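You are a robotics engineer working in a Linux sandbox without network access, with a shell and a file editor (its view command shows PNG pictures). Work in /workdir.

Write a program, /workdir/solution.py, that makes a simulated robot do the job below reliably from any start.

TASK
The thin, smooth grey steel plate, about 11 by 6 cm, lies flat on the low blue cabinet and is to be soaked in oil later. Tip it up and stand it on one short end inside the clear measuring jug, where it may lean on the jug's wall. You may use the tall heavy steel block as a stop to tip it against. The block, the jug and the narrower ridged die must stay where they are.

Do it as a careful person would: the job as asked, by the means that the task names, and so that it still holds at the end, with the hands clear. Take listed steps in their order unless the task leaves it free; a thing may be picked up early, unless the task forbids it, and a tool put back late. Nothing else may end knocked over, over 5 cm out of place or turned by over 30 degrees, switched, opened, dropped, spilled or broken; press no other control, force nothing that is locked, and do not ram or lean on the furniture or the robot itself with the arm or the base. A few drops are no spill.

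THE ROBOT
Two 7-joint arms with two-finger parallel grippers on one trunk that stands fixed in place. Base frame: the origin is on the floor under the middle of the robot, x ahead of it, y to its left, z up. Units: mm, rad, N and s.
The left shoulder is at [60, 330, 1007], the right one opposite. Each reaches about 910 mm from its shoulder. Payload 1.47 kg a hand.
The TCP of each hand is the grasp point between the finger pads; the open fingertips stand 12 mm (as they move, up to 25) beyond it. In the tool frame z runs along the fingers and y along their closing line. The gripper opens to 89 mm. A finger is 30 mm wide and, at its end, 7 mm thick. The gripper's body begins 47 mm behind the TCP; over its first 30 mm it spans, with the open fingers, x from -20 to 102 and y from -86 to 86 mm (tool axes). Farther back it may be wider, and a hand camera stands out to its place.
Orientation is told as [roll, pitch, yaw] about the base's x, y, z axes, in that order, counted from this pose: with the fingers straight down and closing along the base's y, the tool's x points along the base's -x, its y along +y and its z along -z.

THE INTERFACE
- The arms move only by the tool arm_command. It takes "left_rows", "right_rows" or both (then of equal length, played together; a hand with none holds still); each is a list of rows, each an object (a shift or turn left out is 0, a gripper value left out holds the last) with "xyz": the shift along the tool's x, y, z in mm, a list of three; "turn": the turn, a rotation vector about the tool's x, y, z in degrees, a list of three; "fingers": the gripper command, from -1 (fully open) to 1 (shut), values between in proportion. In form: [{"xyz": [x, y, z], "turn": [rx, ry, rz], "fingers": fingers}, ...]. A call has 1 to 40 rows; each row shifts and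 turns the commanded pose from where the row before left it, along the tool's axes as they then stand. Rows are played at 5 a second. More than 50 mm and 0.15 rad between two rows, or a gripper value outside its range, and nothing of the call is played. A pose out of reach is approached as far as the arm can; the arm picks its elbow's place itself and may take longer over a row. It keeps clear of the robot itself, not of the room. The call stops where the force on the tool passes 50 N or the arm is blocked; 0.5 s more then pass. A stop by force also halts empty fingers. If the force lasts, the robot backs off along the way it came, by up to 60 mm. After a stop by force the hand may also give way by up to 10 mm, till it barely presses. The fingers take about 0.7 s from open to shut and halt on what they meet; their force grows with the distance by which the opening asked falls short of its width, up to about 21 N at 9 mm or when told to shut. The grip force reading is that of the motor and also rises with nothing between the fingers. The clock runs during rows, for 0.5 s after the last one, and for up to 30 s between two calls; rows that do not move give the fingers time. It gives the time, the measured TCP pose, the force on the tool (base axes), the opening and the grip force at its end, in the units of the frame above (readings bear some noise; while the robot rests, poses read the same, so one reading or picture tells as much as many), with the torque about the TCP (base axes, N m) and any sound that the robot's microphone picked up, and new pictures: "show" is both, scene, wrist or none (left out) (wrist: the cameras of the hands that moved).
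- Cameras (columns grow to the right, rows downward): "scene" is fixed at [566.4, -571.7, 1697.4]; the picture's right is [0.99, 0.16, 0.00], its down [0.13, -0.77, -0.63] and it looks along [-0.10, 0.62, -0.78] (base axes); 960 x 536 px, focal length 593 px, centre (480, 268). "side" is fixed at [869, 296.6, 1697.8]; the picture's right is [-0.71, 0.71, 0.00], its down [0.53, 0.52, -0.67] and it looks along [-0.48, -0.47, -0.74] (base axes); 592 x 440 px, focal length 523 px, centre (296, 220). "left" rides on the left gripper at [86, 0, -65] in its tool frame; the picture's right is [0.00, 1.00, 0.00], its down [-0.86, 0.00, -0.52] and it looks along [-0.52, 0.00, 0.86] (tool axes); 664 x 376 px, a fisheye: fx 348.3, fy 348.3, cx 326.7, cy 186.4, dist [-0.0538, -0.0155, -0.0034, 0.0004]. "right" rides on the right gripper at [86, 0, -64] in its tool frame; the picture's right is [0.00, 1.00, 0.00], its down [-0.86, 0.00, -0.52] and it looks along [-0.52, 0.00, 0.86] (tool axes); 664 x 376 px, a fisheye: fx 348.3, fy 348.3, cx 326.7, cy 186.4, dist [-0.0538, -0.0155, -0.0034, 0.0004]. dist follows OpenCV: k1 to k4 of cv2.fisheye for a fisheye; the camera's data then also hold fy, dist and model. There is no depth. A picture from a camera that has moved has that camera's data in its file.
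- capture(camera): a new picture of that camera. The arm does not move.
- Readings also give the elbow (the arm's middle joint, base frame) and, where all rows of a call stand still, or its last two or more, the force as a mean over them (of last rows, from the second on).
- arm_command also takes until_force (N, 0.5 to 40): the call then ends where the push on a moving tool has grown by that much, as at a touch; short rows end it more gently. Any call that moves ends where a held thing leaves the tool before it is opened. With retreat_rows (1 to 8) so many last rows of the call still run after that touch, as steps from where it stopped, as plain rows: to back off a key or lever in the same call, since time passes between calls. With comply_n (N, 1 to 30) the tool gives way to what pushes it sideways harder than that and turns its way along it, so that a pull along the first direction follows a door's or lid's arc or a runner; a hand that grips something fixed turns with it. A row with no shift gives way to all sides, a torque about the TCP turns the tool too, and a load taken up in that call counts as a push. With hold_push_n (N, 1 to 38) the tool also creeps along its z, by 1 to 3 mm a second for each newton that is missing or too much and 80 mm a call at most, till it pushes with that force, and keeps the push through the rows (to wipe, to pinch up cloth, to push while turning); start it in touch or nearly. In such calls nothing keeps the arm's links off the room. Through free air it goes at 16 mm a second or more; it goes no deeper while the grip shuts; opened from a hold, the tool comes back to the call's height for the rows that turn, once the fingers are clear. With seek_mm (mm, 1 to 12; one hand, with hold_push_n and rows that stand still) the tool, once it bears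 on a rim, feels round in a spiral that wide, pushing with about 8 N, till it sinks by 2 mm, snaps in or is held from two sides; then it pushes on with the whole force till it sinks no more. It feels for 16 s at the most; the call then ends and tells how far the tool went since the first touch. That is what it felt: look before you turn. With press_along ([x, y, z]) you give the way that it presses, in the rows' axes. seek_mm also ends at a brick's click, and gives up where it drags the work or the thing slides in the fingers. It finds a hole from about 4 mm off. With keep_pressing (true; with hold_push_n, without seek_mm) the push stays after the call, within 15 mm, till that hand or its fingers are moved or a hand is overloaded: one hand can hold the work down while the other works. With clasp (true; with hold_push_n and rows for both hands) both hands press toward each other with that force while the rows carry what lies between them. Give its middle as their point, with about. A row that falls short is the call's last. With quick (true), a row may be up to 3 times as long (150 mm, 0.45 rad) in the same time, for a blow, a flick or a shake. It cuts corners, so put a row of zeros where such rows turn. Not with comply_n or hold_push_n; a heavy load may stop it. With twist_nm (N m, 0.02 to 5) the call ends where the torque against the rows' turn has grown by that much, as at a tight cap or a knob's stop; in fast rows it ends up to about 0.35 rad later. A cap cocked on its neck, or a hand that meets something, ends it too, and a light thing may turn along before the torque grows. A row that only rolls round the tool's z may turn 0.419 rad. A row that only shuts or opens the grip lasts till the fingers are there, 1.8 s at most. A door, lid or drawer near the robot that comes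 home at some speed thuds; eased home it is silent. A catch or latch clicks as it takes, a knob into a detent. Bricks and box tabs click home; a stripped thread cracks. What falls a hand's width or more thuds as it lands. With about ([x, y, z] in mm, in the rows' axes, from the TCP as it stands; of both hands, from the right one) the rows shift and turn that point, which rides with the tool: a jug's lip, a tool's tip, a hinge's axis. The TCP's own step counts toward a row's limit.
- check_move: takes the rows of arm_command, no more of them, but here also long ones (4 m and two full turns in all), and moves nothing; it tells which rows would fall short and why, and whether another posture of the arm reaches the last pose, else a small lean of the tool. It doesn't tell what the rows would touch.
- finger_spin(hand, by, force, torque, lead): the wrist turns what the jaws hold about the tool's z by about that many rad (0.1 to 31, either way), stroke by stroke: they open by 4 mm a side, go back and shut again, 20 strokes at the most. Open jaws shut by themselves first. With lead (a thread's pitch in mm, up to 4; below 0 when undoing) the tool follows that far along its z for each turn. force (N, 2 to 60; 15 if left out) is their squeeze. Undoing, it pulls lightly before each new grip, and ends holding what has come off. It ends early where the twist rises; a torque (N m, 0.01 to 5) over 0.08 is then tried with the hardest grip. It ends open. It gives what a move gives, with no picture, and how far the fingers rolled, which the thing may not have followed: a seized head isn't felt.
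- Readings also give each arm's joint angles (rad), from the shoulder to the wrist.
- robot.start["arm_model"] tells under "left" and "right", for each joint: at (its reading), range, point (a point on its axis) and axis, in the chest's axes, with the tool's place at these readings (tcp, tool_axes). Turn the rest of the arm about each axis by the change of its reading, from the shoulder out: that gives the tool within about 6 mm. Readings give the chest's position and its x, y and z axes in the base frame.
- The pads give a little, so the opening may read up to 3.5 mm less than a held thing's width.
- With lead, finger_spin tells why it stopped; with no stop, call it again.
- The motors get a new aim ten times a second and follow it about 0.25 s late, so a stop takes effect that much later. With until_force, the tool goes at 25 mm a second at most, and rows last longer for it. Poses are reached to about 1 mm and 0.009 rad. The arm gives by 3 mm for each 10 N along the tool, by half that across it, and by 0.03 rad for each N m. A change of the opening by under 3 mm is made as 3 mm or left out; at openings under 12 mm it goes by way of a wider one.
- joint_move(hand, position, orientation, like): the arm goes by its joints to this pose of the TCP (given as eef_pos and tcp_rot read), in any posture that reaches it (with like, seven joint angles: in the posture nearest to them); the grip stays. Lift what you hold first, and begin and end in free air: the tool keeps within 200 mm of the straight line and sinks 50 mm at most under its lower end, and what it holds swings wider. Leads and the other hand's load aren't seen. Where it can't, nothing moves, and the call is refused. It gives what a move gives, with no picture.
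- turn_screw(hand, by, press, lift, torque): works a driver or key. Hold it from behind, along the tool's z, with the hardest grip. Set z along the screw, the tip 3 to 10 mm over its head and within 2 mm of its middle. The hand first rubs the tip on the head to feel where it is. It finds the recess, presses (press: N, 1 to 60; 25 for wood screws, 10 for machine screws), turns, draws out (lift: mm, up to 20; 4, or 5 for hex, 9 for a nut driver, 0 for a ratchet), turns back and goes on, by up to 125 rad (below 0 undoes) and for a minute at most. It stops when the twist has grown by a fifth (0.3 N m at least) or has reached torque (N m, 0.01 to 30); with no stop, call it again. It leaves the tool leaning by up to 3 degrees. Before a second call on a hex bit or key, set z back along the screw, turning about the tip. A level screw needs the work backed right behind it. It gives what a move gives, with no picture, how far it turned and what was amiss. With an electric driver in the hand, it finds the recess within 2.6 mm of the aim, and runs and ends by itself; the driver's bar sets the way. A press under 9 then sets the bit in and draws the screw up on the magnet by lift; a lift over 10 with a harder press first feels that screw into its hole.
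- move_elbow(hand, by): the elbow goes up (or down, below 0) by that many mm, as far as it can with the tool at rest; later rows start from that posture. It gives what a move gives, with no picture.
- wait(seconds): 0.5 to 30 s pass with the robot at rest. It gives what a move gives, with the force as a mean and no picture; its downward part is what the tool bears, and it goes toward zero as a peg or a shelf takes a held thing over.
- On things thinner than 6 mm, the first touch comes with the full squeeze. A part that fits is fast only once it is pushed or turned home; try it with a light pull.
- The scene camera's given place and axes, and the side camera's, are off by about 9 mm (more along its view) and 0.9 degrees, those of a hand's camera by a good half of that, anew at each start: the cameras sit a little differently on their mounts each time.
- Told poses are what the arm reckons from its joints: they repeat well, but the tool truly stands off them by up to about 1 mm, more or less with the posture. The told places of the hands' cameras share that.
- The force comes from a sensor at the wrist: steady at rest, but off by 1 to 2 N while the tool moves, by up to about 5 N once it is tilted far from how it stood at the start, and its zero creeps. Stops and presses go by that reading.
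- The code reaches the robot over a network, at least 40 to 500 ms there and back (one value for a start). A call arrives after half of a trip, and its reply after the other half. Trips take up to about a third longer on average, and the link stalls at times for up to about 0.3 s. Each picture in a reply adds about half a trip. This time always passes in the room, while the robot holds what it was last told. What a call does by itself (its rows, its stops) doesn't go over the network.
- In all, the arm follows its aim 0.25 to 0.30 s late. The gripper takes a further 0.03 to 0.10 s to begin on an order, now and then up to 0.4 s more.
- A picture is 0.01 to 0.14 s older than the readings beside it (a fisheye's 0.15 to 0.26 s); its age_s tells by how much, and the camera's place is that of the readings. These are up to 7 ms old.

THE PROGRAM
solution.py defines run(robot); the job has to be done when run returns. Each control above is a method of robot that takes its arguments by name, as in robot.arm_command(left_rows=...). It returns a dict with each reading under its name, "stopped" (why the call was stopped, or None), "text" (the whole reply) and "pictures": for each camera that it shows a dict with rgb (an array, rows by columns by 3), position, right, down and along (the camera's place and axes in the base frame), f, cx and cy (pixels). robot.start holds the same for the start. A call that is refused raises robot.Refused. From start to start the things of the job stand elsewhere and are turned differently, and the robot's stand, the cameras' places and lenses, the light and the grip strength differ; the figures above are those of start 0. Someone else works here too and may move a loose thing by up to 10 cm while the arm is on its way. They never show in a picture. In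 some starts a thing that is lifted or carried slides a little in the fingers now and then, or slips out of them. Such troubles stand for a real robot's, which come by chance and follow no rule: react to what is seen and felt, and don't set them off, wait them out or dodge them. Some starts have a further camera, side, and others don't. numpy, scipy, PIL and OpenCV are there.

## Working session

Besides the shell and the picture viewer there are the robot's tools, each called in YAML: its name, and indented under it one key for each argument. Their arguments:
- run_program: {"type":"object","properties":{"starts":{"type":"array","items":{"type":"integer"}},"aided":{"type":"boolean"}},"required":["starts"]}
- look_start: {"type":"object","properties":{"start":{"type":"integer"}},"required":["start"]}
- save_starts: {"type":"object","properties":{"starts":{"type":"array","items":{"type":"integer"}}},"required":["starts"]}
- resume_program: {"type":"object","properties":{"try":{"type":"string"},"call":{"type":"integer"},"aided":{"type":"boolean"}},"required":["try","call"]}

Start 0 reads:
time: 0.0
left_eef_pos: [307.5, 91.9, 1283.8]
left_tcp_rot: [0.002, -0.002, 0.002]
left_wrist_force: [0.0, 0.0, 0.0]
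left_moment: [0.0, 0.0, 0.0]
left_opening: 88.8
left_grip_force: 0.1
left_joint angles: [0.552, -0.185, 0.168, 1.274, 0.033, 2.049, -2.407]
left_elbow: [53.2, 324.0, 1305.0]
right_eef_pos: [276.5, -161.2, 1283.9]
right_tcp_rot: [0.002, 0.0, 0.002]
right_wrist_force: [0.0, 0.0, 0.0]
right_moment: [0.0, 0.0, 0.0]
right_opening: 88.8
right_grip_force: 0.1
right_joint angles: [0.913, -0.401, -0.145, 1.463, -0.065, 2.077, -2.395]
right_elbow: [25.0, -388.1, 1297.0]
chest position: [-0.1, 0.1, 1007.0]
chest axes: [[1.0, 0.0, 0.0], [0.0, 1.0, 0.0], [0.0, 0.0, 1.0]]
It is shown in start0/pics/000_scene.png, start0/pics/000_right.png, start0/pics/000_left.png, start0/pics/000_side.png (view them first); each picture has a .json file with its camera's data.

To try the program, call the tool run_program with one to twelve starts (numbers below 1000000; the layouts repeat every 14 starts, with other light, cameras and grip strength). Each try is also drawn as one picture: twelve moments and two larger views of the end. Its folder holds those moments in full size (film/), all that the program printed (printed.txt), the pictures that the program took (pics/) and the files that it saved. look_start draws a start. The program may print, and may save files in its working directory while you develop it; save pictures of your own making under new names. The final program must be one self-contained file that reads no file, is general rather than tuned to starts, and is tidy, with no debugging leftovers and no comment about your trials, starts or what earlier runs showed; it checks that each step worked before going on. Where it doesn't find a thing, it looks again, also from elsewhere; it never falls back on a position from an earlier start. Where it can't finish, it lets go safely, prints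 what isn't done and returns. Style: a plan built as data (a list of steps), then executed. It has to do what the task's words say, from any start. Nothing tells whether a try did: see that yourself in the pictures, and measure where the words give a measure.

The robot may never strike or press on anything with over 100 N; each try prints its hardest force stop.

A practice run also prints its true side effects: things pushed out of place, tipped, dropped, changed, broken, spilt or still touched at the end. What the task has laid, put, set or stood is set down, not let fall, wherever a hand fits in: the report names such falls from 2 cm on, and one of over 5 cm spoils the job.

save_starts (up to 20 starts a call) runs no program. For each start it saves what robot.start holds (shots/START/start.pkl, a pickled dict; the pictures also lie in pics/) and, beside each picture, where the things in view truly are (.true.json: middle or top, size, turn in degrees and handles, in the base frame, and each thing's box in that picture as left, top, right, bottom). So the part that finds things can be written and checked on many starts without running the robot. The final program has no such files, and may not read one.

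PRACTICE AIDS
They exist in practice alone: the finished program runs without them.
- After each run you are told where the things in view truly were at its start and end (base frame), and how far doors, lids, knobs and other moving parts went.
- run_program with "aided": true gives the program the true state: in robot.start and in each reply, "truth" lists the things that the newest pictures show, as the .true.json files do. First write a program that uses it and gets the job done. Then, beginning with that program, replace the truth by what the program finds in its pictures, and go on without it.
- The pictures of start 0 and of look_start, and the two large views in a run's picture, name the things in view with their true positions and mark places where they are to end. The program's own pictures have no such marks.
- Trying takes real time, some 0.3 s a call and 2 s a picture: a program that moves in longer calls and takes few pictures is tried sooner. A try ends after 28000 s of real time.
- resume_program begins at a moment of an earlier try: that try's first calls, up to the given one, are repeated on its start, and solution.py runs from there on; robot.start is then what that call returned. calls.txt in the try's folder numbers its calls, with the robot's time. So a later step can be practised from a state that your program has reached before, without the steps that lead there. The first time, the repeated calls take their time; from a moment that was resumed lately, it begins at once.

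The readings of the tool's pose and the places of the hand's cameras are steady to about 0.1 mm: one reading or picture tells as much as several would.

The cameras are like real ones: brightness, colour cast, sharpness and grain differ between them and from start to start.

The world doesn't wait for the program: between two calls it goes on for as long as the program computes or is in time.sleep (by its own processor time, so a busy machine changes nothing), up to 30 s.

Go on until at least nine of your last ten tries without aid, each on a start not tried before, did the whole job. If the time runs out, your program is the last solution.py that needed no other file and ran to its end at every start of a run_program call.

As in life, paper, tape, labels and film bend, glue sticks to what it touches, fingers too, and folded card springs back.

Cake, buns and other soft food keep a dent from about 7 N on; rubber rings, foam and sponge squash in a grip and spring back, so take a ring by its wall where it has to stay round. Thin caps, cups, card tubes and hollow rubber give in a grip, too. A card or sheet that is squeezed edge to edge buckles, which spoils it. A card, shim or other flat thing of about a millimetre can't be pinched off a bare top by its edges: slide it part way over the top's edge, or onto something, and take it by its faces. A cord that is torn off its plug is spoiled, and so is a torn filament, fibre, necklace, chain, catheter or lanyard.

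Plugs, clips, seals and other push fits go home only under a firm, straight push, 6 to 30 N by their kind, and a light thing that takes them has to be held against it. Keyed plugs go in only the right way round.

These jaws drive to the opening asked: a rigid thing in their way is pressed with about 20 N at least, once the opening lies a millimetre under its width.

```bash
cd /workdir; ls -laR . | head -50; cat start0/pics/*.json; nproc; free -g; python3 -c "import cv2,scipy,numpy;print(cv2.__version__,scipy.__version__,numpy.__version__)"; pip list 2>/dev/null
```

```text
.:
total 16
drwxr-xr-x  4 agent agent 4096 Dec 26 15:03 .
drwxr-xr-x 22 root  root  4096 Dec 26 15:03 ..
drwxr-xr-x  2 agent agent 4096 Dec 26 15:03 pics
drwxr-xr-x  3 agent agent 4096 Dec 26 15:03 start0

./pics:
total 8
drwxr-xr-x 2 agent agent 4096 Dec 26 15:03 .
drwxr-xr-x 4 agent agent 4096 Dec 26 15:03 ..

./start0:
total 12
drwxr-xr-x 3 agent agent 4096 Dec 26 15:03 .
drwxr-xr-x 4 agent agent 4096 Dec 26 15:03 ..
drwxr-xr-x 2 agent agent 4096 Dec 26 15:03 pics

./start0/pics:
total 1776
drwxr-xr-x 2 agent agent   4096 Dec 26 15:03 .
drwxr-xr-x 3 agent agent   4096 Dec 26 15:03 ..
-rw-r--r-- 1 agent agent    270 Jan  1  1970 000_left.json
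-rw-r--r-- 1 agent agent 360682 Jan  1  1970 000_left.png
-rw-r--r-- 1 agent agent    272 Jan  1  1970 000_right.json
-rw-r--r-- 1 agent agent 308708 Jan  1  1970 000_right.png
-rw-r--r-- 1 agent agent    195 Jan  1  1970 000_scene.json
-rw-r--r-- 1 agent agent 721306 Jan  1  1970 000_scene.png
-rw-r--r-- 1 agent agent    196 Jan  1  1970 000_side.json
-rw-r--r-- 1 agent agent 391735 Jan  1  1970 000_side.png
{"position": [221.7, 91.9, 1348.5], "right": [-0.0026, 1.0, 0.0013], "down": [0.8557, 0.0015, 0.5174], "along": [0.5174, 0.0026, -0.8557], "f": 348.3, "cx": 326.7, "cy": 186.4, "fy": 348.3, "dist": [-0.0538, -0.0155, -0.0034, 0.0004], "model": "fisheye", "age_s": 0.205}{"position": [190.2, -162.2, 1348.8], "right": [-0.0013, 1.0, 0.0006], "down": [0.8563, 0.0008, 0.5165], "along": [0.5165, 0.0012, -0.8563], "f": 348.3, "cx": 326.7, "cy": 186.4, "fy": 348.3, "dist": [-0.0538, -0.0155, -0.0034, 0.0004], "model": "fisheye", "age_s": 0.238}{"position": [566.4, -571.7, 1697.4], "right": [0.9867, 0.1624, 0.0], "down": [0.1259, -0.7652, -0.6314], "along": [-0.1025, 0.623, -0.7755], "f": 592.7, "cx": 480.0, "cy": 268.0, "age_s": 0.067}{"position": [869.0, 296.6, 1697.8], "right": [-0.7053, 0.7089, 0.0], "down": [0.5262, 0.5235, -0.6702], "along": [-0.4751, -0.4726, -0.7422], "f": 522.8, "cx": 296.0, "cy": 220.0, "age_s": 0.092}2
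               total        used        free      shared  buff/cache   available
Mem:               3           0           3           0           0           3
Swap:              0           0           0
4.12.0 1.16.1 2.3.5
```

View /workdir/start0/pics/000_scene.png

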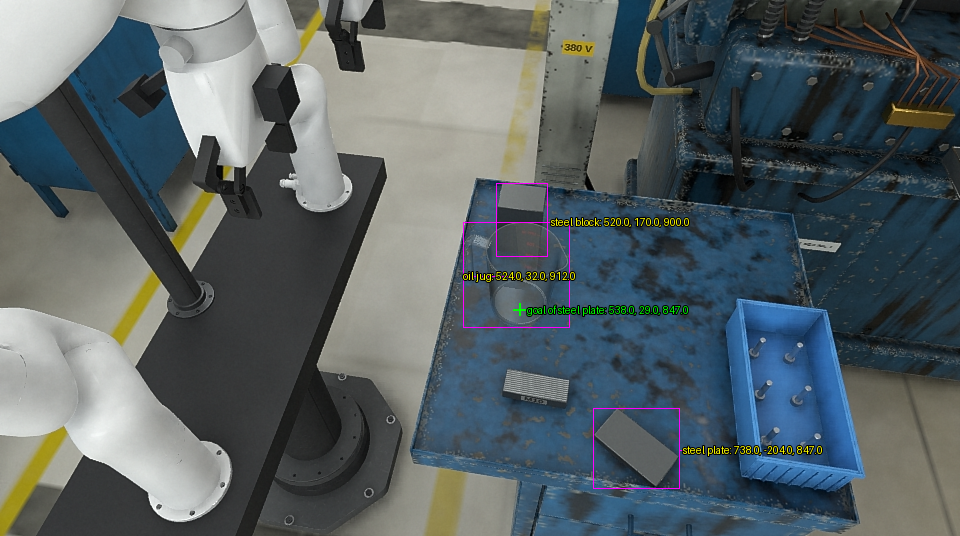

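View /workdir/start0/pics/000_right.png

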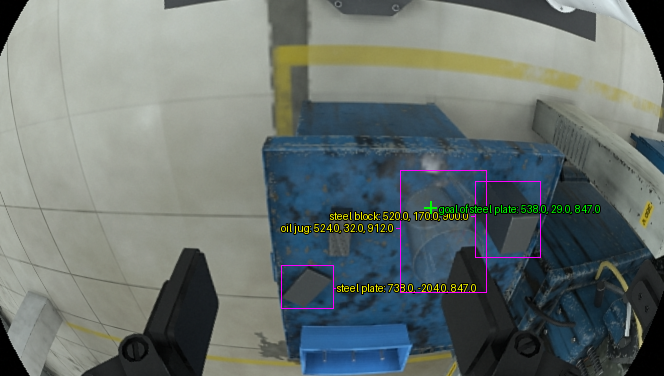

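View /workdir/start0/pics/000_left.png

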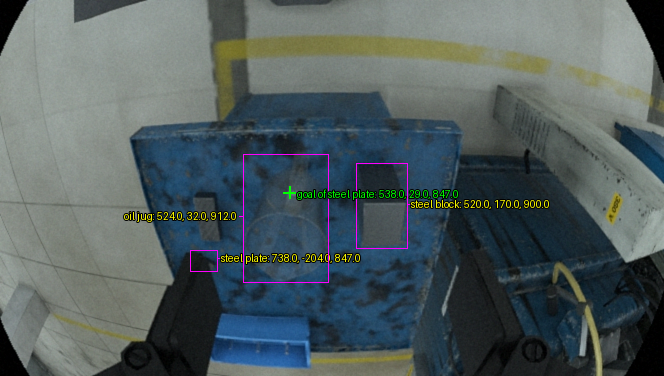

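View /workdir/start0/pics/000_side.png

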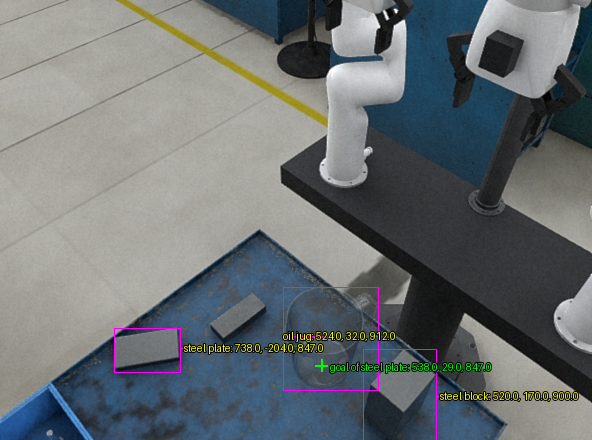

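save_starts:
  starts: [0,1,2,3,4,5,6,7,8,9,10,11,12,13,14,15,16,17,18,19]

```text
shots/0: start.pkl, pics/000_scene.true.json, pics/000_right.true.json, pics/000_left.true.json, pics/000_side.true.json
shots/1: start.pkl, pics/000_scene.true.json, pics/000_right.true.json, pics/000_left.true.json, pics/000_side.true.json
shots/2: start.pkl, pics/000_scene.true.json, pics/000_right.true.json, pics/000_left.true.json, pics/000_side.true.json
shots/3: start.pkl, pics/000_scene.true.json, pics/000_right.true.json, pics/000_left.true.json, pics/000_side.true.json
shots/4: start.pkl, pics/000_scene.true.json, pics/000_right.true.json, pics/000_left.true.json, pics/000_side.true.json
shots/5: start.pkl, pics/000_scene.true.json, pics/000_right.true.json, pics/000_left.true.json, pics/000_side.true.json
shots/6: start.pkl, pics/000_scene.true.json, pics/000_right.true.json, pics/000_left.true.json, pics/000_side.true.json
shots/7: start.pkl, pics/000_scene.true.json, pics/000_right.true.json, pics/000_left.true.json, pics/000_side.true.json
shots/8: start.pkl, pics/000_scene.true.json, pics/000_right.true.json, pics/000_left.true.json, pics/000_side.true.json
shots/9: start.pkl, pics/000_scene.true.json, pics/000_right.true.json, pics/000_left.true.json, pics/000_side.true.json
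shots/10: start.pkl, pics/000_scene.true.json, pics/000_right.true.json, pics/000_left.true.json, pics/000_side.true.json
shots/11: start.pkl, pics/000_scene.true.json, pics/000_right.true.json, pics/000_left.true.json, pics/000_side.true.json
shots/12: start.pkl, pics/000_scene.true.json, pics/000_right.true.json, pics/000_left.true.json, pics/000_side.true.json
shots/13: start.pkl, pics/000_scene.true.json, pics/000_right.true.json, pics/000_left.true.json, pics/000_side.true.json
shots/14: start.pkl, pics/000_scene.true.json, pics/000_right.true.json, pics/000_left.true.json, pics/000_side.true.json
shots/15: start.pkl, pics/000_scene.true.json, pics/000_right.true.json, pics/000_left.true.json, pics/000_side.true.json
shots/16: start.pkl, pics/000_scene.true.json, pics/000_right.true.json, pics/000_left.true.json, pics/000_side.true.json
shots/17: start.pkl, pics/000_scene.true.json, pics/000_right.true.json, pics/000_left.true.json, pics/000_side.true.json
shots/18: start.pkl, pics/000_scene.true.json, pics/000_right.true.json, pics/000_left.true.json, pics/000_side.true.json
shots/19: start.pkl, pics/000_scene.true.json, pics/000_right.true.json, pics/000_left.true.json, pics/000_side.true.json
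```

```bash
cd /workdir; ls shots/0 shots/0/pics; cat shots/0/pics/000_scene.true.json; echo; python3 -c "
import pickle,numpy as np
s=pickle.load(open('shots/0/start.pkl','rb'))
for k,v in s.items():
    if k=='pictures':
        for c,p in v.items(): print(c,{a:(b if a!='rgb' else b.shape) for a,b in p.items()})
    else: print(k,repr(v))
"
```

```text
shots/0:
pics
start.pkl

shots/0/pics:
000_left.json
000_left.png
000_left.true.json
000_right.json
000_right.png
000_right.true.json
000_scene.json
000_scene.png
000_scene.true.json
000_side.json
000_side.png
000_side.true.json
{"time_s": 0.0, "things": [{"name": "steel plate", "centre": [738.0, -204.0, 847.0], "size": [110.0, 60.0, 14.0], "yaw": -34.0, "tilt": 0, "foot_top_z": [840.0, 854.0], "box": [593, 408, 679, 488]}, {"name": "oil jug", "centre": [524.0, 32.0, 912.0], "size": [173.0, 120.0, 145.0], "yaw": 167.0, "tilt": 0, "foot_top_z": [840.0, 985.0], "handles": [[445.0, 50.0, 920.0]], "box": [463, 222, 569, 327]}, {"name": "steel block", "centre": [520.0, 170.0, 900.0], "size": [80.0, 60.0, 120.0], "yaw": 0.0, "tilt": 0, "foot_top_z": [840.0, 960.0], "box": [496, 183, 547, 256]}]}
stopped None
text 'time: 0.0\nleft_eef_pos: [307.5, 91.9, 1283.8]\nleft_tcp_rot: [0.002, -0.002, 0.002]\nleft_wrist_force: [0.0, 0.0, 0.0]\nleft_moment: [0.0, 0.0, 0.0]\nleft_opening: 88.8\nleft_grip_force: 0.1\nleft_joint angles: [0.552, -0.185, 0.168, 1.274, 0.033, 2.049, -2.407]\nleft_elbow: [53.2, 324.0, 1305.0]\nright_eef_pos: [276.5, -161.2, 1283.9]\nright_tcp_rot: [0.002, 0.0, 0.002]\nright_wrist_force: [0.0, 0.0, 0.0]\nright_moment: [0.0, 0.0, 0.0]\nright_opening: 88.8\nright_grip_force: 0.1\nright_joint angles: [0.913, -0.401, -0.145, 1.463, -0.065, 2.077, -2.395]\nright_elbow: [25.0, -388.1, 1297.0]\nchest position: [-0.1,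 0.1, 1007.0]\nchest axes: [[1.0, 0.0, 0.0], [0.0, 1.0, 0.0], [0.0, 0.0, 1.0]]'
time 0.0
left_eef_pos [307.5, 91.9, 1283.8]
left_tcp_rot [0.002, -0.002, 0.002]
left_wrist_force [0.0, 0.0, 0.0]
left_moment [0.0, 0.0, 0.0]
left_opening 88.8
left_grip_force 0.1
left_joint angles [0.552, -0.185, 0.168, 1.274, 0.033, 2.049, -2.407]
left_elbow [53.2, 324.0, 1305.0]
right_eef_pos [276.5, -161.2, 1283.9]
right_tcp_rot [0.002, 0.0, 0.002]
right_wrist_force [0.0, 0.0, 0.0]
right_moment [0.0, 0.0, 0.0]
right_opening 88.8
right_grip_force 0.1
right_joint angles [0.913, -0.401, -0.145, 1.463, -0.065, 2.077, -2.395]
right_elbow [25.0, -388.1, 1297.0]
chest position [-0.1, 0.1, 1007.0]
chest axes [[1.0, 0.0, 0.0], [0.0, 1.0, 0.0], [0.0, 0.0, 1.0]]
scene {'position': array([ 566.4, -571.7, 1697.4]), 'right': array([0.9867, 0.1624, 0.    ]), 'down': array([ 0.1259, -0.7652, -0.6314]), 'along': array([-0.1025,  0.623 , -0.7755]), 'f': 592.7, 'cx': 480.0, 'cy': 268.0, 'age_s': 0.067, 'rgb': (536, 960, 3)}
right {'position': array([ 190.2, -162.2, 1348.8]), 'right': array([-1.3e-03,  1.0e+00,  6.0e-04]), 'down': array([8.563e-01, 8.000e-04, 5.165e-01]), 'along': array([ 0.5165,  0.0012, -0.8563]), 'f': 348.3, 'cx': 326.7, 'cy': 186.4, 'fy': 348.3, 'dist': array([-0.0538, -0.0155, -0.0034,  0.0004]), 'model': 'fisheye', 'age_s': 0.238, 'rgb': (376, 664, 3)}
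left {'position': array([ 221.7,   91.9, 1348.5]), 'right': array([-0.0026,  1.    ,  0.0013]), 'down': array([0.8557, 0.0015, 0.5174]), 'along': array([ 0.5174,  0.0026, -0.8557]), 'f': 348.3, 'cx': 326.7, 'cy': 186.4, 'fy': 348.3, 'dist': array([-0.0538, -0.0155, -0.0034,  0.0004]), 'model': 'fisheye', 'age_s': 0.205, 'rgb': (376, 664, 3)}
side {'position': array([ 869. ,  296.6, 1697.8]), 'right': array([-0.7053,  0.7089,  0.    ]), 'down': array([ 0.5262,  0.5235, -0.6702]), 'along': array([-0.4751, -0.4726, -0.7422]), 'f': 522.8, 'cx': 296.0, 'cy': 220.0, 'age_s': 0.092, 'rgb': (440, 592, 3)}
arm_model {'left': {'at': [0.55205, -0.18431, 0.16738, 1.27444, 0.03246, 2.04902, -2.40751], 'range': [[-3.05433, 3.05433], [-2.02458, 2.05949], [-3.05433, 3.05433], [-0.05236, 3.15905], [-3.05433, 3.05433], [-1.65806, 3.10669], [-3.05433, 3.05433]], 'point': [[60.0, 330.0, 0.0], [60.0, 330.0, 0.0], [14.3, 358.2, 288.0], [53.0, 324.0, 297.5], [250.9, 142.5, 523.8], [250.9, 142.5, 523.8], [307.5, 91.9, 426.8]], 'axis': [[0.0, 0.0, -1.0], [0.5245, 0.8514, 0.0], [0.156, -0.0961, -0.9831], [0.6566, 0.7536, 0.0305], [-0.6602, 0.5938, -0.46], [0.668, 0.7441, 0.0018], [-0.001, -0.0015, 1.0]], 'slides': [False, False, False, False, False, False, False], 'tcp': [307.7, 92.1, 277.0], 'tool_axes': [[-1.0, -0.0026, -0.001], [-0.0026, 1.0, 0.0015], [0.001, 0.0015, -1.0]]}, 'right': {'at': [0.91333, -0.4023, -0.14521, 1.46224, -0.06405, 2.07624, -2.39477], 'range': [[-3.05433, 3.05433], [-2.02458, 2.05949], [-3.05433, 3.05433], [-0.05236, 3.15905], [-3.05433, 3.05433], [-1.65806, 3.10669], [-3.05433, 3.05433]], 'point': [[60.0, -330.0, 0.0], [60.0, -330.0, 0.0], [-10.1, -420.8, 269.6], [25.1, -387.6, 290.0], [220.6, -213.0, 523.6], [220.6, -213.0, 523.6], [276.3, -161.2, 426.7]], 'axis': [[0.0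, 0.0, 1.0], [-0.7915, 0.6112, 0.0], [-0.2393, -0.3099, 0.9202], [-0.7018, 0.7101, 0.0567], [0.6411, 0.5949, 0.4848], [-0.6805, 0.7328, 0.0007], [0.0001, 0.001, -1.0]], 'slides': [False, False, False, False, False, False, False], 'tcp': [276.4, -161.1, 276.9], 'tool_axes': [[-1.0, -0.0016, -0.0001], [-0.0016, 1.0, 0.001], [0.0001, 0.001, -1.0]]}}
```

```bash
cd /workdir; python3 -c "
import json,pickle
for i in range(20):
    s=pickle.load(open(f'shots/{i}/start.pkl','rb'))
    print(i,s['left_eef_pos'],s['right_eef_pos'],s['chest position'] if 'chest position' in s else None, s['pictures']['scene']['position'],s['pictures']['scene']['f'])
    seen={}
    for c in ['scene','left','right','side']:
        t=json.load(open(f'shots/{i}/pics/000_{c}.true.json'))
        for o in (t if isinstance(t,list) else t.get('things',t)):
            seen.setdefault(o['name'],o)
    for k,o in seen.items(): print('   ',{a:b for a,b in o.items() if a!='box'})
"
```

```text
0 [307.5, 91.9, 1283.8] [276.5, -161.2, 1283.9] [-0.1, 0.1, 1007.0] [ 566.4 -571.7 1697.4] 592.7
    {'name': 'steel plate', 'centre': [738.0, -204.0, 847.0], 'size': [110.0, 60.0, 14.0], 'yaw': -34.0, 'tilt': 0, 'foot_top_z': [840.0, 854.0]}
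    {'name': 'oil jug', 'centre': [524.0, 32.0, 912.0], 'size': [173.0, 120.0, 145.0], 'yaw': 167.0, 'tilt': 0, 'foot_top_z': [840.0, 985.0], 'handles': [[445.0, 50.0, 920.0]]}
    {'name': 'steel block', 'centre': [520.0, 170.0, 900.0], 'size': [80.0, 60.0, 120.0], 'yaw': 0.0, 'tilt': 0, 'foot_top_z': [840.0, 960.0]}
1 [347.6, 180.5, 1233.2] [376.6, -106.8, 1216.6] [0.1, -0.0, 1007.1] [1016.5 -225.2 1701. ] 577.7
    {'name': 'steel plate', 'centre': [725.0, -157.0, 847.0], 'size': [110.0, 60.0, 14.0], 'yaw': -64.0, 'tilt': 0, 'foot_top_z': [840.0, 854.0]}
    {'name': 'oil jug', 'centre': [711.0, 256.0, 912.0], 'size': [173.0, 120.0, 145.0], 'yaw': 168.0, 'tilt': 0, 'foot_top_z': [840.0, 985.0], 'handles': [[632.0, 273.0, 920.0]]}
    {'name': 'steel block', 'centre': [520.0, 170.0, 900.0], 'size': [80.0, 60.0, 120.0], 'yaw': 0.0, 'tilt': 0, 'foot_top_z': [840.0, 960.0]}
    {'name': 'rolling die', 'centre': [509.0, -135.0, 851.0], 'size': [100.0, 40.0, 22.0], 'yaw': -3.0, 'tilt': 0, 'foot_top_z': [840.0, 862.0]}
2 [353.3, 168.4, 1259.0] [298.8, -114.4, 1300.6] [0.1, -0.1, 1007.1] [ 867.8 -340.4 1786.1] 614.3
    {'name': 'steel plate', 'centre': [751.0, -94.0, 847.0], 'size': [110.0, 60.0, 14.0], 'yaw': -112.0, 'tilt': 0, 'foot_top_z': [840.0, 854.0]}
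    {'name': 'oil jug', 'centre': [820.0, 300.0, 912.0], 'size': [173.0, 120.0, 145.0], 'yaw': -7.0, 'tilt': 0, 'foot_top_z': [840.0, 985.0], 'handles': [[899.0, 290.0, 920.0]]}
    {'name': 'steel block', 'centre': [520.0, 220.0, 900.0], 'size': [80.0, 60.0, 120.0], 'yaw': 0.0, 'tilt': 0, 'foot_top_z': [840.0, 960.0]}
3 [301.8, 107.4, 1303.2] [347.8, -179.7, 1273.7] [0.3, 0.0, 1007.0] [1082.9 -510.9 1519.9] 531.3
    {'name': 'steel plate', 'centre': [785.0, -155.0, 847.0], 'size': [110.0, 60.0, 14.0], 'yaw': -20.0, 'tilt': 0, 'foot_top_z': [840.0, 854.0]}
    {'name': 'oil jug', 'centre': [563.0, 43.0, 912.0], 'size': [173.0, 120.0, 145.0], 'yaw': 169.0, 'tilt': 0, 'foot_top_z': [840.0, 985.0], 'handles': [[484.0, 58.0, 920.0]]}
4 [273.7, 166.1, 1289.2] [374.0, -117.9, 1176.0] [-0.0, 0.1, 1007.1] [ 835.3  600.4 1637.6] 595.6
    {'name': 'steel plate', 'centre': [739.0, -94.0, 847.0], 'size': [110.0, 60.0, 14.0], 'yaw': 176.0, 'tilt': 0, 'foot_top_z': [840.0, 854.0]}
    {'name': 'oil jug', 'centre': [765.0, 171.0, 912.0], 'size': [173.0, 120.0, 145.0], 'yaw': -152.0, 'tilt': 0, 'foot_top_z': [840.0, 985.0], 'handles': [[694.0, 134.0, 920.0]]}
    {'name': 'rolling die', 'centre': [600.0, -146.0, 851.0], 'size': [100.0, 40.0, 22.0], 'yaw': -3.0, 'tilt': 0, 'foot_top_z': [840.0, 862.0]}
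5 [298.2, 117.4, 1260.7] [322.3, -221.9, 1235.8] [-0.1, -0.2, 1006.8] [1063.7   73.5 1621.5] 544.7
    {'name': 'steel plate', 'centre': [709.0, -130.0, 847.0], 'size': [110.0, 60.0, 14.0], 'yaw': 170.0, 'tilt': 0, 'foot_top_z': [840.0, 854.0]}
    {'name': 'oil jug', 'centre': [487.0, 0.0, 912.0], 'size': [173.0, 120.0, 145.0], 'yaw': 179.0, 'tilt': 0, 'foot_top_z': [840.0, 985.0], 'handles': [[407.0, 2.0, 920.0]]}
    {'name': 'steel block', 'centre': [520.0, 170.0, 900.0], 'size': [80.0, 60.0, 120.0], 'yaw': 0.0, 'tilt': 0, 'foot_top_z': [840.0, 960.0]}
6 [352.3, 171.9, 1226.2] [340.3, -194.3, 1236.7] [-0.1, 0.0, 1006.9] [1103.3 -216.8 1623.1] 551.7
    {'name': 'steel plate', 'centre': [769.0, -151.0, 847.0], 'size': [110.0, 60.0, 14.0], 'yaw': 125.0, 'tilt': 0, 'foot_top_z': [840.0, 854.0]}
    {'name': 'oil jug', 'centre': [683.0, 75.0, 912.0], 'size': [173.0, 120.0, 145.0], 'yaw': -113.0, 'tilt': 0, 'foot_top_z': [840.0, 985.0], 'handles': [[652.0, 0.0, 920.0]]}
    {'name': 'steel block', 'centre': [520.0, 170.0, 900.0], 'size': [80.0, 60.0, 120.0], 'yaw': 0.0, 'tilt': 0, 'foot_top_z': [840.0, 960.0]}
    {'name': 'rolling die', 'centre': [478.0, -135.0, 851.0], 'size': [100.0, 40.0, 22.0], 'yaw': -3.0, 'tilt': 0, 'foot_top_z': [840.0, 862.0]}
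7 [373.3, 119.0, 1227.7] [345.3, -184.4, 1256.1] [-0.1, -0.1, 1007.0] [ 761.2 -465.2 1709.1] 614.2
    {'name': 'steel plate', 'centre': [786.0, -143.0, 847.0], 'size': [110.0, 60.0, 14.0], 'yaw': 46.0, 'tilt': 0, 'foot_top_z': [840.0, 854.0]}
    {'name': 'oil jug', 'centre': [746.0, 51.0, 912.0], 'size': [173.0, 120.0, 145.0], 'yaw': -150.0, 'tilt': 0, 'foot_top_z': [840.0, 985.0], 'handles': [[677.0, 10.0, 920.0]]}
    {'name': 'steel block', 'centre': [520.0, 220.0, 900.0], 'size': [80.0, 60.0, 120.0], 'yaw': 0.0, 'tilt': 0, 'foot_top_z': [840.0, 960.0]}
8 [372.4, 121.3, 1244.7] [292.5, -130.3, 1291.6] [0.1, -0.2, 1007.0] [1211.2 -440.  1909.5] 736.3
    {'name': 'steel plate', 'centre': [763.0, -149.0, 847.0], 'size': [110.0, 60.0, 14.0], 'yaw': 72.0, 'tilt': 0, 'foot_top_z': [840.0, 854.0]}
    {'name': 'oil jug', 'centre': [679.0, 44.0, 912.0], 'size': [173.0, 120.0, 145.0], 'yaw': -127.0, 'tilt': 0, 'foot_top_z': [840.0, 985.0], 'handles': [[630.0, -20.0, 920.0]]}
    {'name': 'steel block', 'centre': [520.0, 220.0, 900.0], 'size': [80.0, 60.0, 120.0], 'yaw': 0.0, 'tilt': 0, 'foot_top_z': [840.0, 960.0]}
9 [289.0, 138.1, 1292.5] [367.6, -135.1, 1203.0] [0.0, -0.2, 1007.0] [1064.   343.1 1761.6] 466.6
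    {'name': 'steel plate', 'centre': [701.0, -152.0, 847.0], 'size': [110.0, 60.0, 14.0], 'yaw': 180.0, 'tilt': 0, 'foot_top_z': [840.0, 854.0]}
    {'name': 'oil jug', 'centre': [849.0, 246.0, 912.0], 'size': [173.0, 120.0, 145.0], 'yaw': 101.0, 'tilt': 0, 'foot_top_z': [840.0, 985.0], 'handles': [[834.0, 325.0, 920.0]]}
    {'name': 'rolling die', 'centre': [526.0, -85.0, 851.0], 'size': [100.0, 40.0, 22.0], 'yaw': -3.0, 'tilt': 0, 'foot_top_z': [840.0, 862.0]}
10 [285.3, 146.3, 1291.8] [363.2, -146.4, 1210.5] [-0.1, -0.1, 1007.0] [ 855.1  458.  1649. ] 570.1
    {'name': 'steel plate', 'centre': [704.0, -100.0, 847.0], 'size': [110.0, 60.0, 14.0], 'yaw': 81.0, 'tilt': 0, 'foot_top_z': [840.0, 854.0]}
    {'name': 'oil jug', 'centre': [681.0, 156.0, 912.0], 'size': [173.0, 120.0, 145.0], 'yaw': 8.0, 'tilt': 0, 'foot_top_z': [840.0, 985.0], 'handles': [[761.0, 168.0, 920.0]]}
    {'name': 'rolling die', 'centre': [550.0, -127.0, 851.0], 'size': [100.0, 40.0, 22.0], 'yaw': -3.0, 'tilt': 0, 'foot_top_z': [840.0, 862.0]}
11 [341.6, 191.2, 1207.4] [368.4, -133.8, 1224.4] [0.0, -0.0, 1007.2] [1035.4  534.5 1613.8] 515.0
    {'name': 'steel plate', 'centre': [680.0, -107.0, 847.0], 'size': [110.0, 60.0, 14.0], 'yaw': -57.0, 'tilt': 0, 'foot_top_z': [840.0, 854.0]}
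    {'name': 'oil jug', 'centre': [815.0, 223.0, 912.0], 'size': [173.0, 120.0, 145.0], 'yaw': 78.0, 'tilt': 0, 'foot_top_z': [840.0, 985.0], 'handles': [[832.0, 302.0, 920.0]]}
    {'name': 'steel block', 'centre': [520.0, 170.0, 900.0], 'size': [80.0, 60.0, 120.0], 'yaw': 0.0, 'tilt': 0, 'foot_top_z': [840.0, 960.0]}
    {'name': 'rolling die', 'centre': [550.0, -172.0, 851.0], 'size': [100.0, 40.0, 22.0], 'yaw': -3.0, 'tilt': 0, 'foot_top_z': [840.0, 862.0]}
12 [278.2, 158.6, 1297.0] [305.6, -97.1, 1283.9] [-0.1, -0.0, 1007.2] [ 625.1 -506.4 1663.9] 528.4
    {'name': 'steel plate', 'centre': [740.0, -140.0, 847.0], 'size': [110.0, 60.0, 14.0], 'yaw': -64.0, 'tilt': 0, 'foot_top_z': [840.0, 854.0]}
    {'name': 'oil jug', 'centre': [655.0, 244.0, 912.0], 'size': [173.0, 120.0, 145.0], 'yaw': 96.0, 'tilt': 0, 'foot_top_z': [840.0, 985.0], 'handles': [[647.0, 324.0, 920.0]]}
13 [372.2, 122.4, 1176.1] [362.1, -149.0, 1210.2] [0.0, -0.1, 1007.1] [1141.9 -549.1 1865.5] 736.3
    {'name': 'steel plate', 'centre': [759.0, -106.0, 847.0], 'size': [110.0, 60.0, 14.0], 'yaw': 58.0, 'tilt': 0, 'foot_top_z': [840.0, 854.0]}
    {'name': 'oil jug', 'centre': [738.0, 132.0, 912.0], 'size': [173.0, 120.0, 145.0], 'yaw': 35.0, 'tilt': 0, 'foot_top_z': [840.0, 985.0], 'handles': [[804.0, 178.0, 920.0]]}
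    {'name': 'steel block', 'centre': [520.0, 220.0, 900.0], 'size': [80.0, 60.0, 120.0], 'yaw': 0.0, 'tilt': 0, 'foot_top_z': [840.0, 960.0]}
    {'name': 'rolling die', 'centre': [550.0, -169.0, 851.0], 'size': [100.0, 40.0, 22.0], 'yaw': -3.0, 'tilt': 0, 'foot_top_z': [840.0, 862.0]}
14 [307.7, 89.3, 1249.0] [333.3, -205.4, 1203.1] [-0.1, -0.0, 1007.1] [1165.7  592.8 1761. ] 736.3
    {'name': 'steel plate', 'centre': [738.0, -204.0, 847.0], 'size': [110.0, 60.0, 14.0], 'yaw': -34.0, 'tilt': 0, 'foot_top_z': [840.0, 854.0]}
    {'name': 'oil jug', 'centre': [524.0, 32.0, 912.0], 'size': [173.0, 120.0, 145.0], 'yaw': 167.0, 'tilt': 0, 'foot_top_z': [840.0, 985.0], 'handles': [[445.0, 50.0, 920.0]]}
    {'name': 'steel block', 'centre': [520.0, 170.0, 900.0], 'size': [80.0, 60.0, 120.0], 'yaw': 0.0, 'tilt': 0, 'foot_top_z': [840.0, 960.0]}
    {'name': 'rolling die', 'centre': [584.0, -135.0, 851.0], 'size': [100.0, 40.0, 22.0], 'yaw': -3.0, 'tilt': 0, 'foot_top_z': [840.0, 862.0]}
15 [282.0, 151.3, 1294.2] [366.2, -139.2, 1217.5] [0.1, -0.1, 1006.8] [ 653.  -655.  1496.1] 526.6
    {'name': 'steel plate', 'centre': [725.0, -157.0, 847.0], 'size': [110.0, 60.0, 14.0], 'yaw': -64.0, 'tilt': 0, 'foot_top_z': [840.0, 854.0]}
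    {'name': 'oil jug', 'centre': [711.0, 256.0, 912.0], 'size': [173.0, 120.0, 145.0], 'yaw': 168.0, 'tilt': 0, 'foot_top_z': [840.0, 985.0], 'handles': [[632.0, 273.0, 920.0]]}
    {'name': 'rolling die', 'centre': [509.0, -135.0, 851.0], 'size': [100.0, 40.0, 22.0], 'yaw': -3.0, 'tilt': 0, 'foot_top_z': [840.0, 862.0]}
16 [343.4, 188.6, 1258.8] [309.0, -83.5, 1275.2] [-0.1, 0.1, 1007.0] [1105.3  166.2 1769.5] 506.8
    {'name': 'steel plate', 'centre': [751.0, -94.0, 847.0], 'size': [110.0, 60.0, 14.0], 'yaw': -112.0, 'tilt': 0, 'foot_top_z': [840.0, 854.0]}
    {'name': 'oil jug', 'centre': [820.0, 300.0, 912.0], 'size': [173.0, 120.0, 145.0], 'yaw': -7.0, 'tilt': 0, 'foot_top_z': [840.0, 985.0], 'handles': [[899.0, 290.0, 920.0]]}
    {'name': 'steel block', 'centre': [520.0, 220.0, 900.0], 'size': [80.0, 60.0, 120.0], 'yaw': 0.0, 'tilt': 0, 'foot_top_z': [840.0, 960.0]}
17 [368.4, 132.1, 1207.2] [331.9, -208.5, 1283.8] [-0.1, -0.2, 1006.8] [1044.5 -299.2 1690.8] 524.3
    {'name': 'steel plate', 'centre': [785.0, -155.0, 847.0], 'size': [110.0, 60.0, 14.0], 'yaw': -20.0, 'tilt': 0, 'foot_top_z': [840.0, 854.0]}
    {'name': 'oil jug', 'centre': [563.0, 43.0, 912.0], 'size': [173.0, 120.0, 145.0], 'yaw': 169.0, 'tilt': 0, 'foot_top_z': [840.0, 985.0], 'handles': [[484.0, 58.0, 920.0]]}
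    {'name': 'steel block', 'centre': [520.0, 220.0, 900.0], 'size': [80.0, 60.0, 120.0], 'yaw': 0.0, 'tilt': 0, 'foot_top_z': [840.0, 960.0]}
18 [293.4, 129.2, 1298.6] [366.9, -136.5, 1220.2] [-0.1, 0.1, 1007.1] [1141.4  352.9 1580.6] 508.3
    {'name': 'steel plate', 'centre': [739.0, -94.0, 847.0], 'size': [110.0, 60.0, 14.0], 'yaw': 176.0, 'tilt': 0, 'foot_top_z': [840.0, 854.0]}
    {'name': 'oil jug', 'centre': [765.0, 171.0, 912.0], 'size': [173.0, 120.0, 145.0], 'yaw': -152.0, 'tilt': 0, 'foot_top_z': [840.0, 985.0], 'handles': [[694.0, 134.0, 920.0]]}
    {'name': 'rolling die', 'centre': [600.0, -146.0, 851.0], 'size': [100.0, 40.0, 22.0], 'yaw': -3.0, 'tilt': 0, 'foot_top_z': [840.0, 862.0]}
19 [362.6, 148.7, 1202.9] [344.3, -185.9, 1204.1] [0.2, 0.2, 1006.9] [ 723.5 -520.6 1651.1] 637.3
    {'name': 'steel plate', 'centre': [709.0, -130.0, 847.0], 'size': [110.0, 60.0, 14.0], 'yaw': 170.0, 'tilt': 0, 'foot_top_z': [840.0, 854.0]}
    {'name': 'oil jug', 'centre': [487.0, 0.0, 912.0], 'size': [173.0, 120.0, 145.0], 'yaw': 179.0, 'tilt': 0, 'foot_top_z': [840.0, 985.0], 'handles': [[407.0, 2.0, 920.0]]}
    {'name': 'steel block', 'centre': [520.0, 170.0, 900.0], 'size': [80.0, 60.0, 120.0], 'yaw': 0.0, 'tilt': 0, 'foot_top_z': [840.0, 960.0]}
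    {'name': 'rolling die', 'centre': [550.0, -175.0, 851.0], 'size': [100.0, 40.0, 22.0], 'yaw': -3.0, 'tilt': 0, 'foot_top_z': [840.0, 862.0]}
```

```bash
cd /workdir; mkdir -p dev; python3 -c "
import pickle,numpy as np,cv2
for name,rng in [('a',range(0,6)),('b',range(6,12)),('c',range(12,18))]:
    ims=[]
    for i in rng:
        s=pickle.load(open(f'shots/{i}/start.pkl','rb'))
        im=s['pictures']['scene']['rgb'][:,:,::-1].copy()
        print(i,im.shape,list(s['pictures']), s['pictures']['left']['rgb'].shape, s['pictures']['left']['f'], s['pictures']['left'].get('dist'), s['pictures']['scene'].get('dist'))
        im=cv2.resize(im,(960,536))
        cv2.putText(im,str(i),(10,30),0,1,(0,0,255),2)
        ims.append(im)
    cv2.imwrite(f'dev/m_{name}.png',np.vstack([np.hstack(ims[k:k+2]) for k in (0,2,4)]))
"
```

```text
0 (536, 960, 3) ['scene', 'right', 'left', 'side'] (376, 664, 3) 348.3 [-0.0538 -0.0155 -0.0034  0.0004] None
1 (536, 960, 3) ['scene', 'right', 'left', 'side'] (376, 664, 3) 348.3 [-0.0538 -0.0155 -0.0034  0.0004] None
2 (536, 960, 3) ['scene', 'right', 'left', 'side'] (376, 664, 3) 348.3 [-0.0538 -0.0155 -0.0034  0.0004] None
3 (536, 960, 3) ['scene', 'right', 'left', 'side'] (376, 664, 3) 348.3 [-0.0538 -0.0155 -0.0034  0.0004] None
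4 (536, 960, 3) ['scene', 'right', 'left', 'side'] (376, 664, 3) 348.3 [-0.0538 -0.0155 -0.0034  0.0004] None
5 (536, 960, 3) ['scene', 'right', 'left', 'side'] (376, 664, 3) 348.3 [-0.0538 -0.0155 -0.0034  0.0004] None
6 (536, 960, 3) ['scene', 'right', 'left', 'side'] (376, 664, 3) 348.3 [-0.0538 -0.0155 -0.0034  0.0004] None
7 (536, 960, 3) ['scene', 'right', 'left', 'side'] (376, 664, 3) 348.3 [-0.0538 -0.0155 -0.0034  0.0004] None
8 (536, 960, 3) ['scene', 'right', 'left', 'side'] (376, 664, 3) 348.3 [-0.0538 -0.0155 -0.0034  0.0004] None
9 (536, 960, 3) ['scene', 'right', 'left', 'side'] (376, 664, 3) 348.3 [-0.0538 -0.0155 -0.0034  0.0004] None
10 (536, 960, 3) ['scene', 'right', 'left', 'side'] (376, 664, 3) 348.3 [-0.0538 -0.0155 -0.0034  0.0004] None
11 (536, 960, 3) ['scene', 'right', 'left', 'side'] (376, 664, 3) 348.3 [-0.0538 -0.0155 -0.0034  0.0004] None
12 (536, 960, 3) ['scene', 'right', 'left', 'side'] (376, 664, 3) 348.3 [-0.0538 -0.0155 -0.0034  0.0004] None
13 (536, 960, 3) ['scene', 'right', 'left', 'side'] (376, 664, 3) 348.3 [-0.0538 -0.0155 -0.0034  0.0004] None
14 (536, 960, 3) ['scene', 'right', 'left', 'side'] (376, 664, 3) 348.3 [-0.0538 -0.0155 -0.0034  0.0004] None
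15 (536, 960, 3) ['scene', 'right', 'left', 'side'] (376, 664, 3) 348.3 [-0.0538 -0.0155 -0.0034  0.0004] None
16 (536, 960, 3) ['scene', 'right', 'left', 'side'] (376, 664, 3) 348.3 [-0.0538 -0.0155 -0.0034  0.0004] None
17 (536, 960, 3) ['scene', 'right', 'left', 'side'] (376, 664, 3) 348.3 [-0.0538 -0.0155 -0.0034  0.0004] None
```

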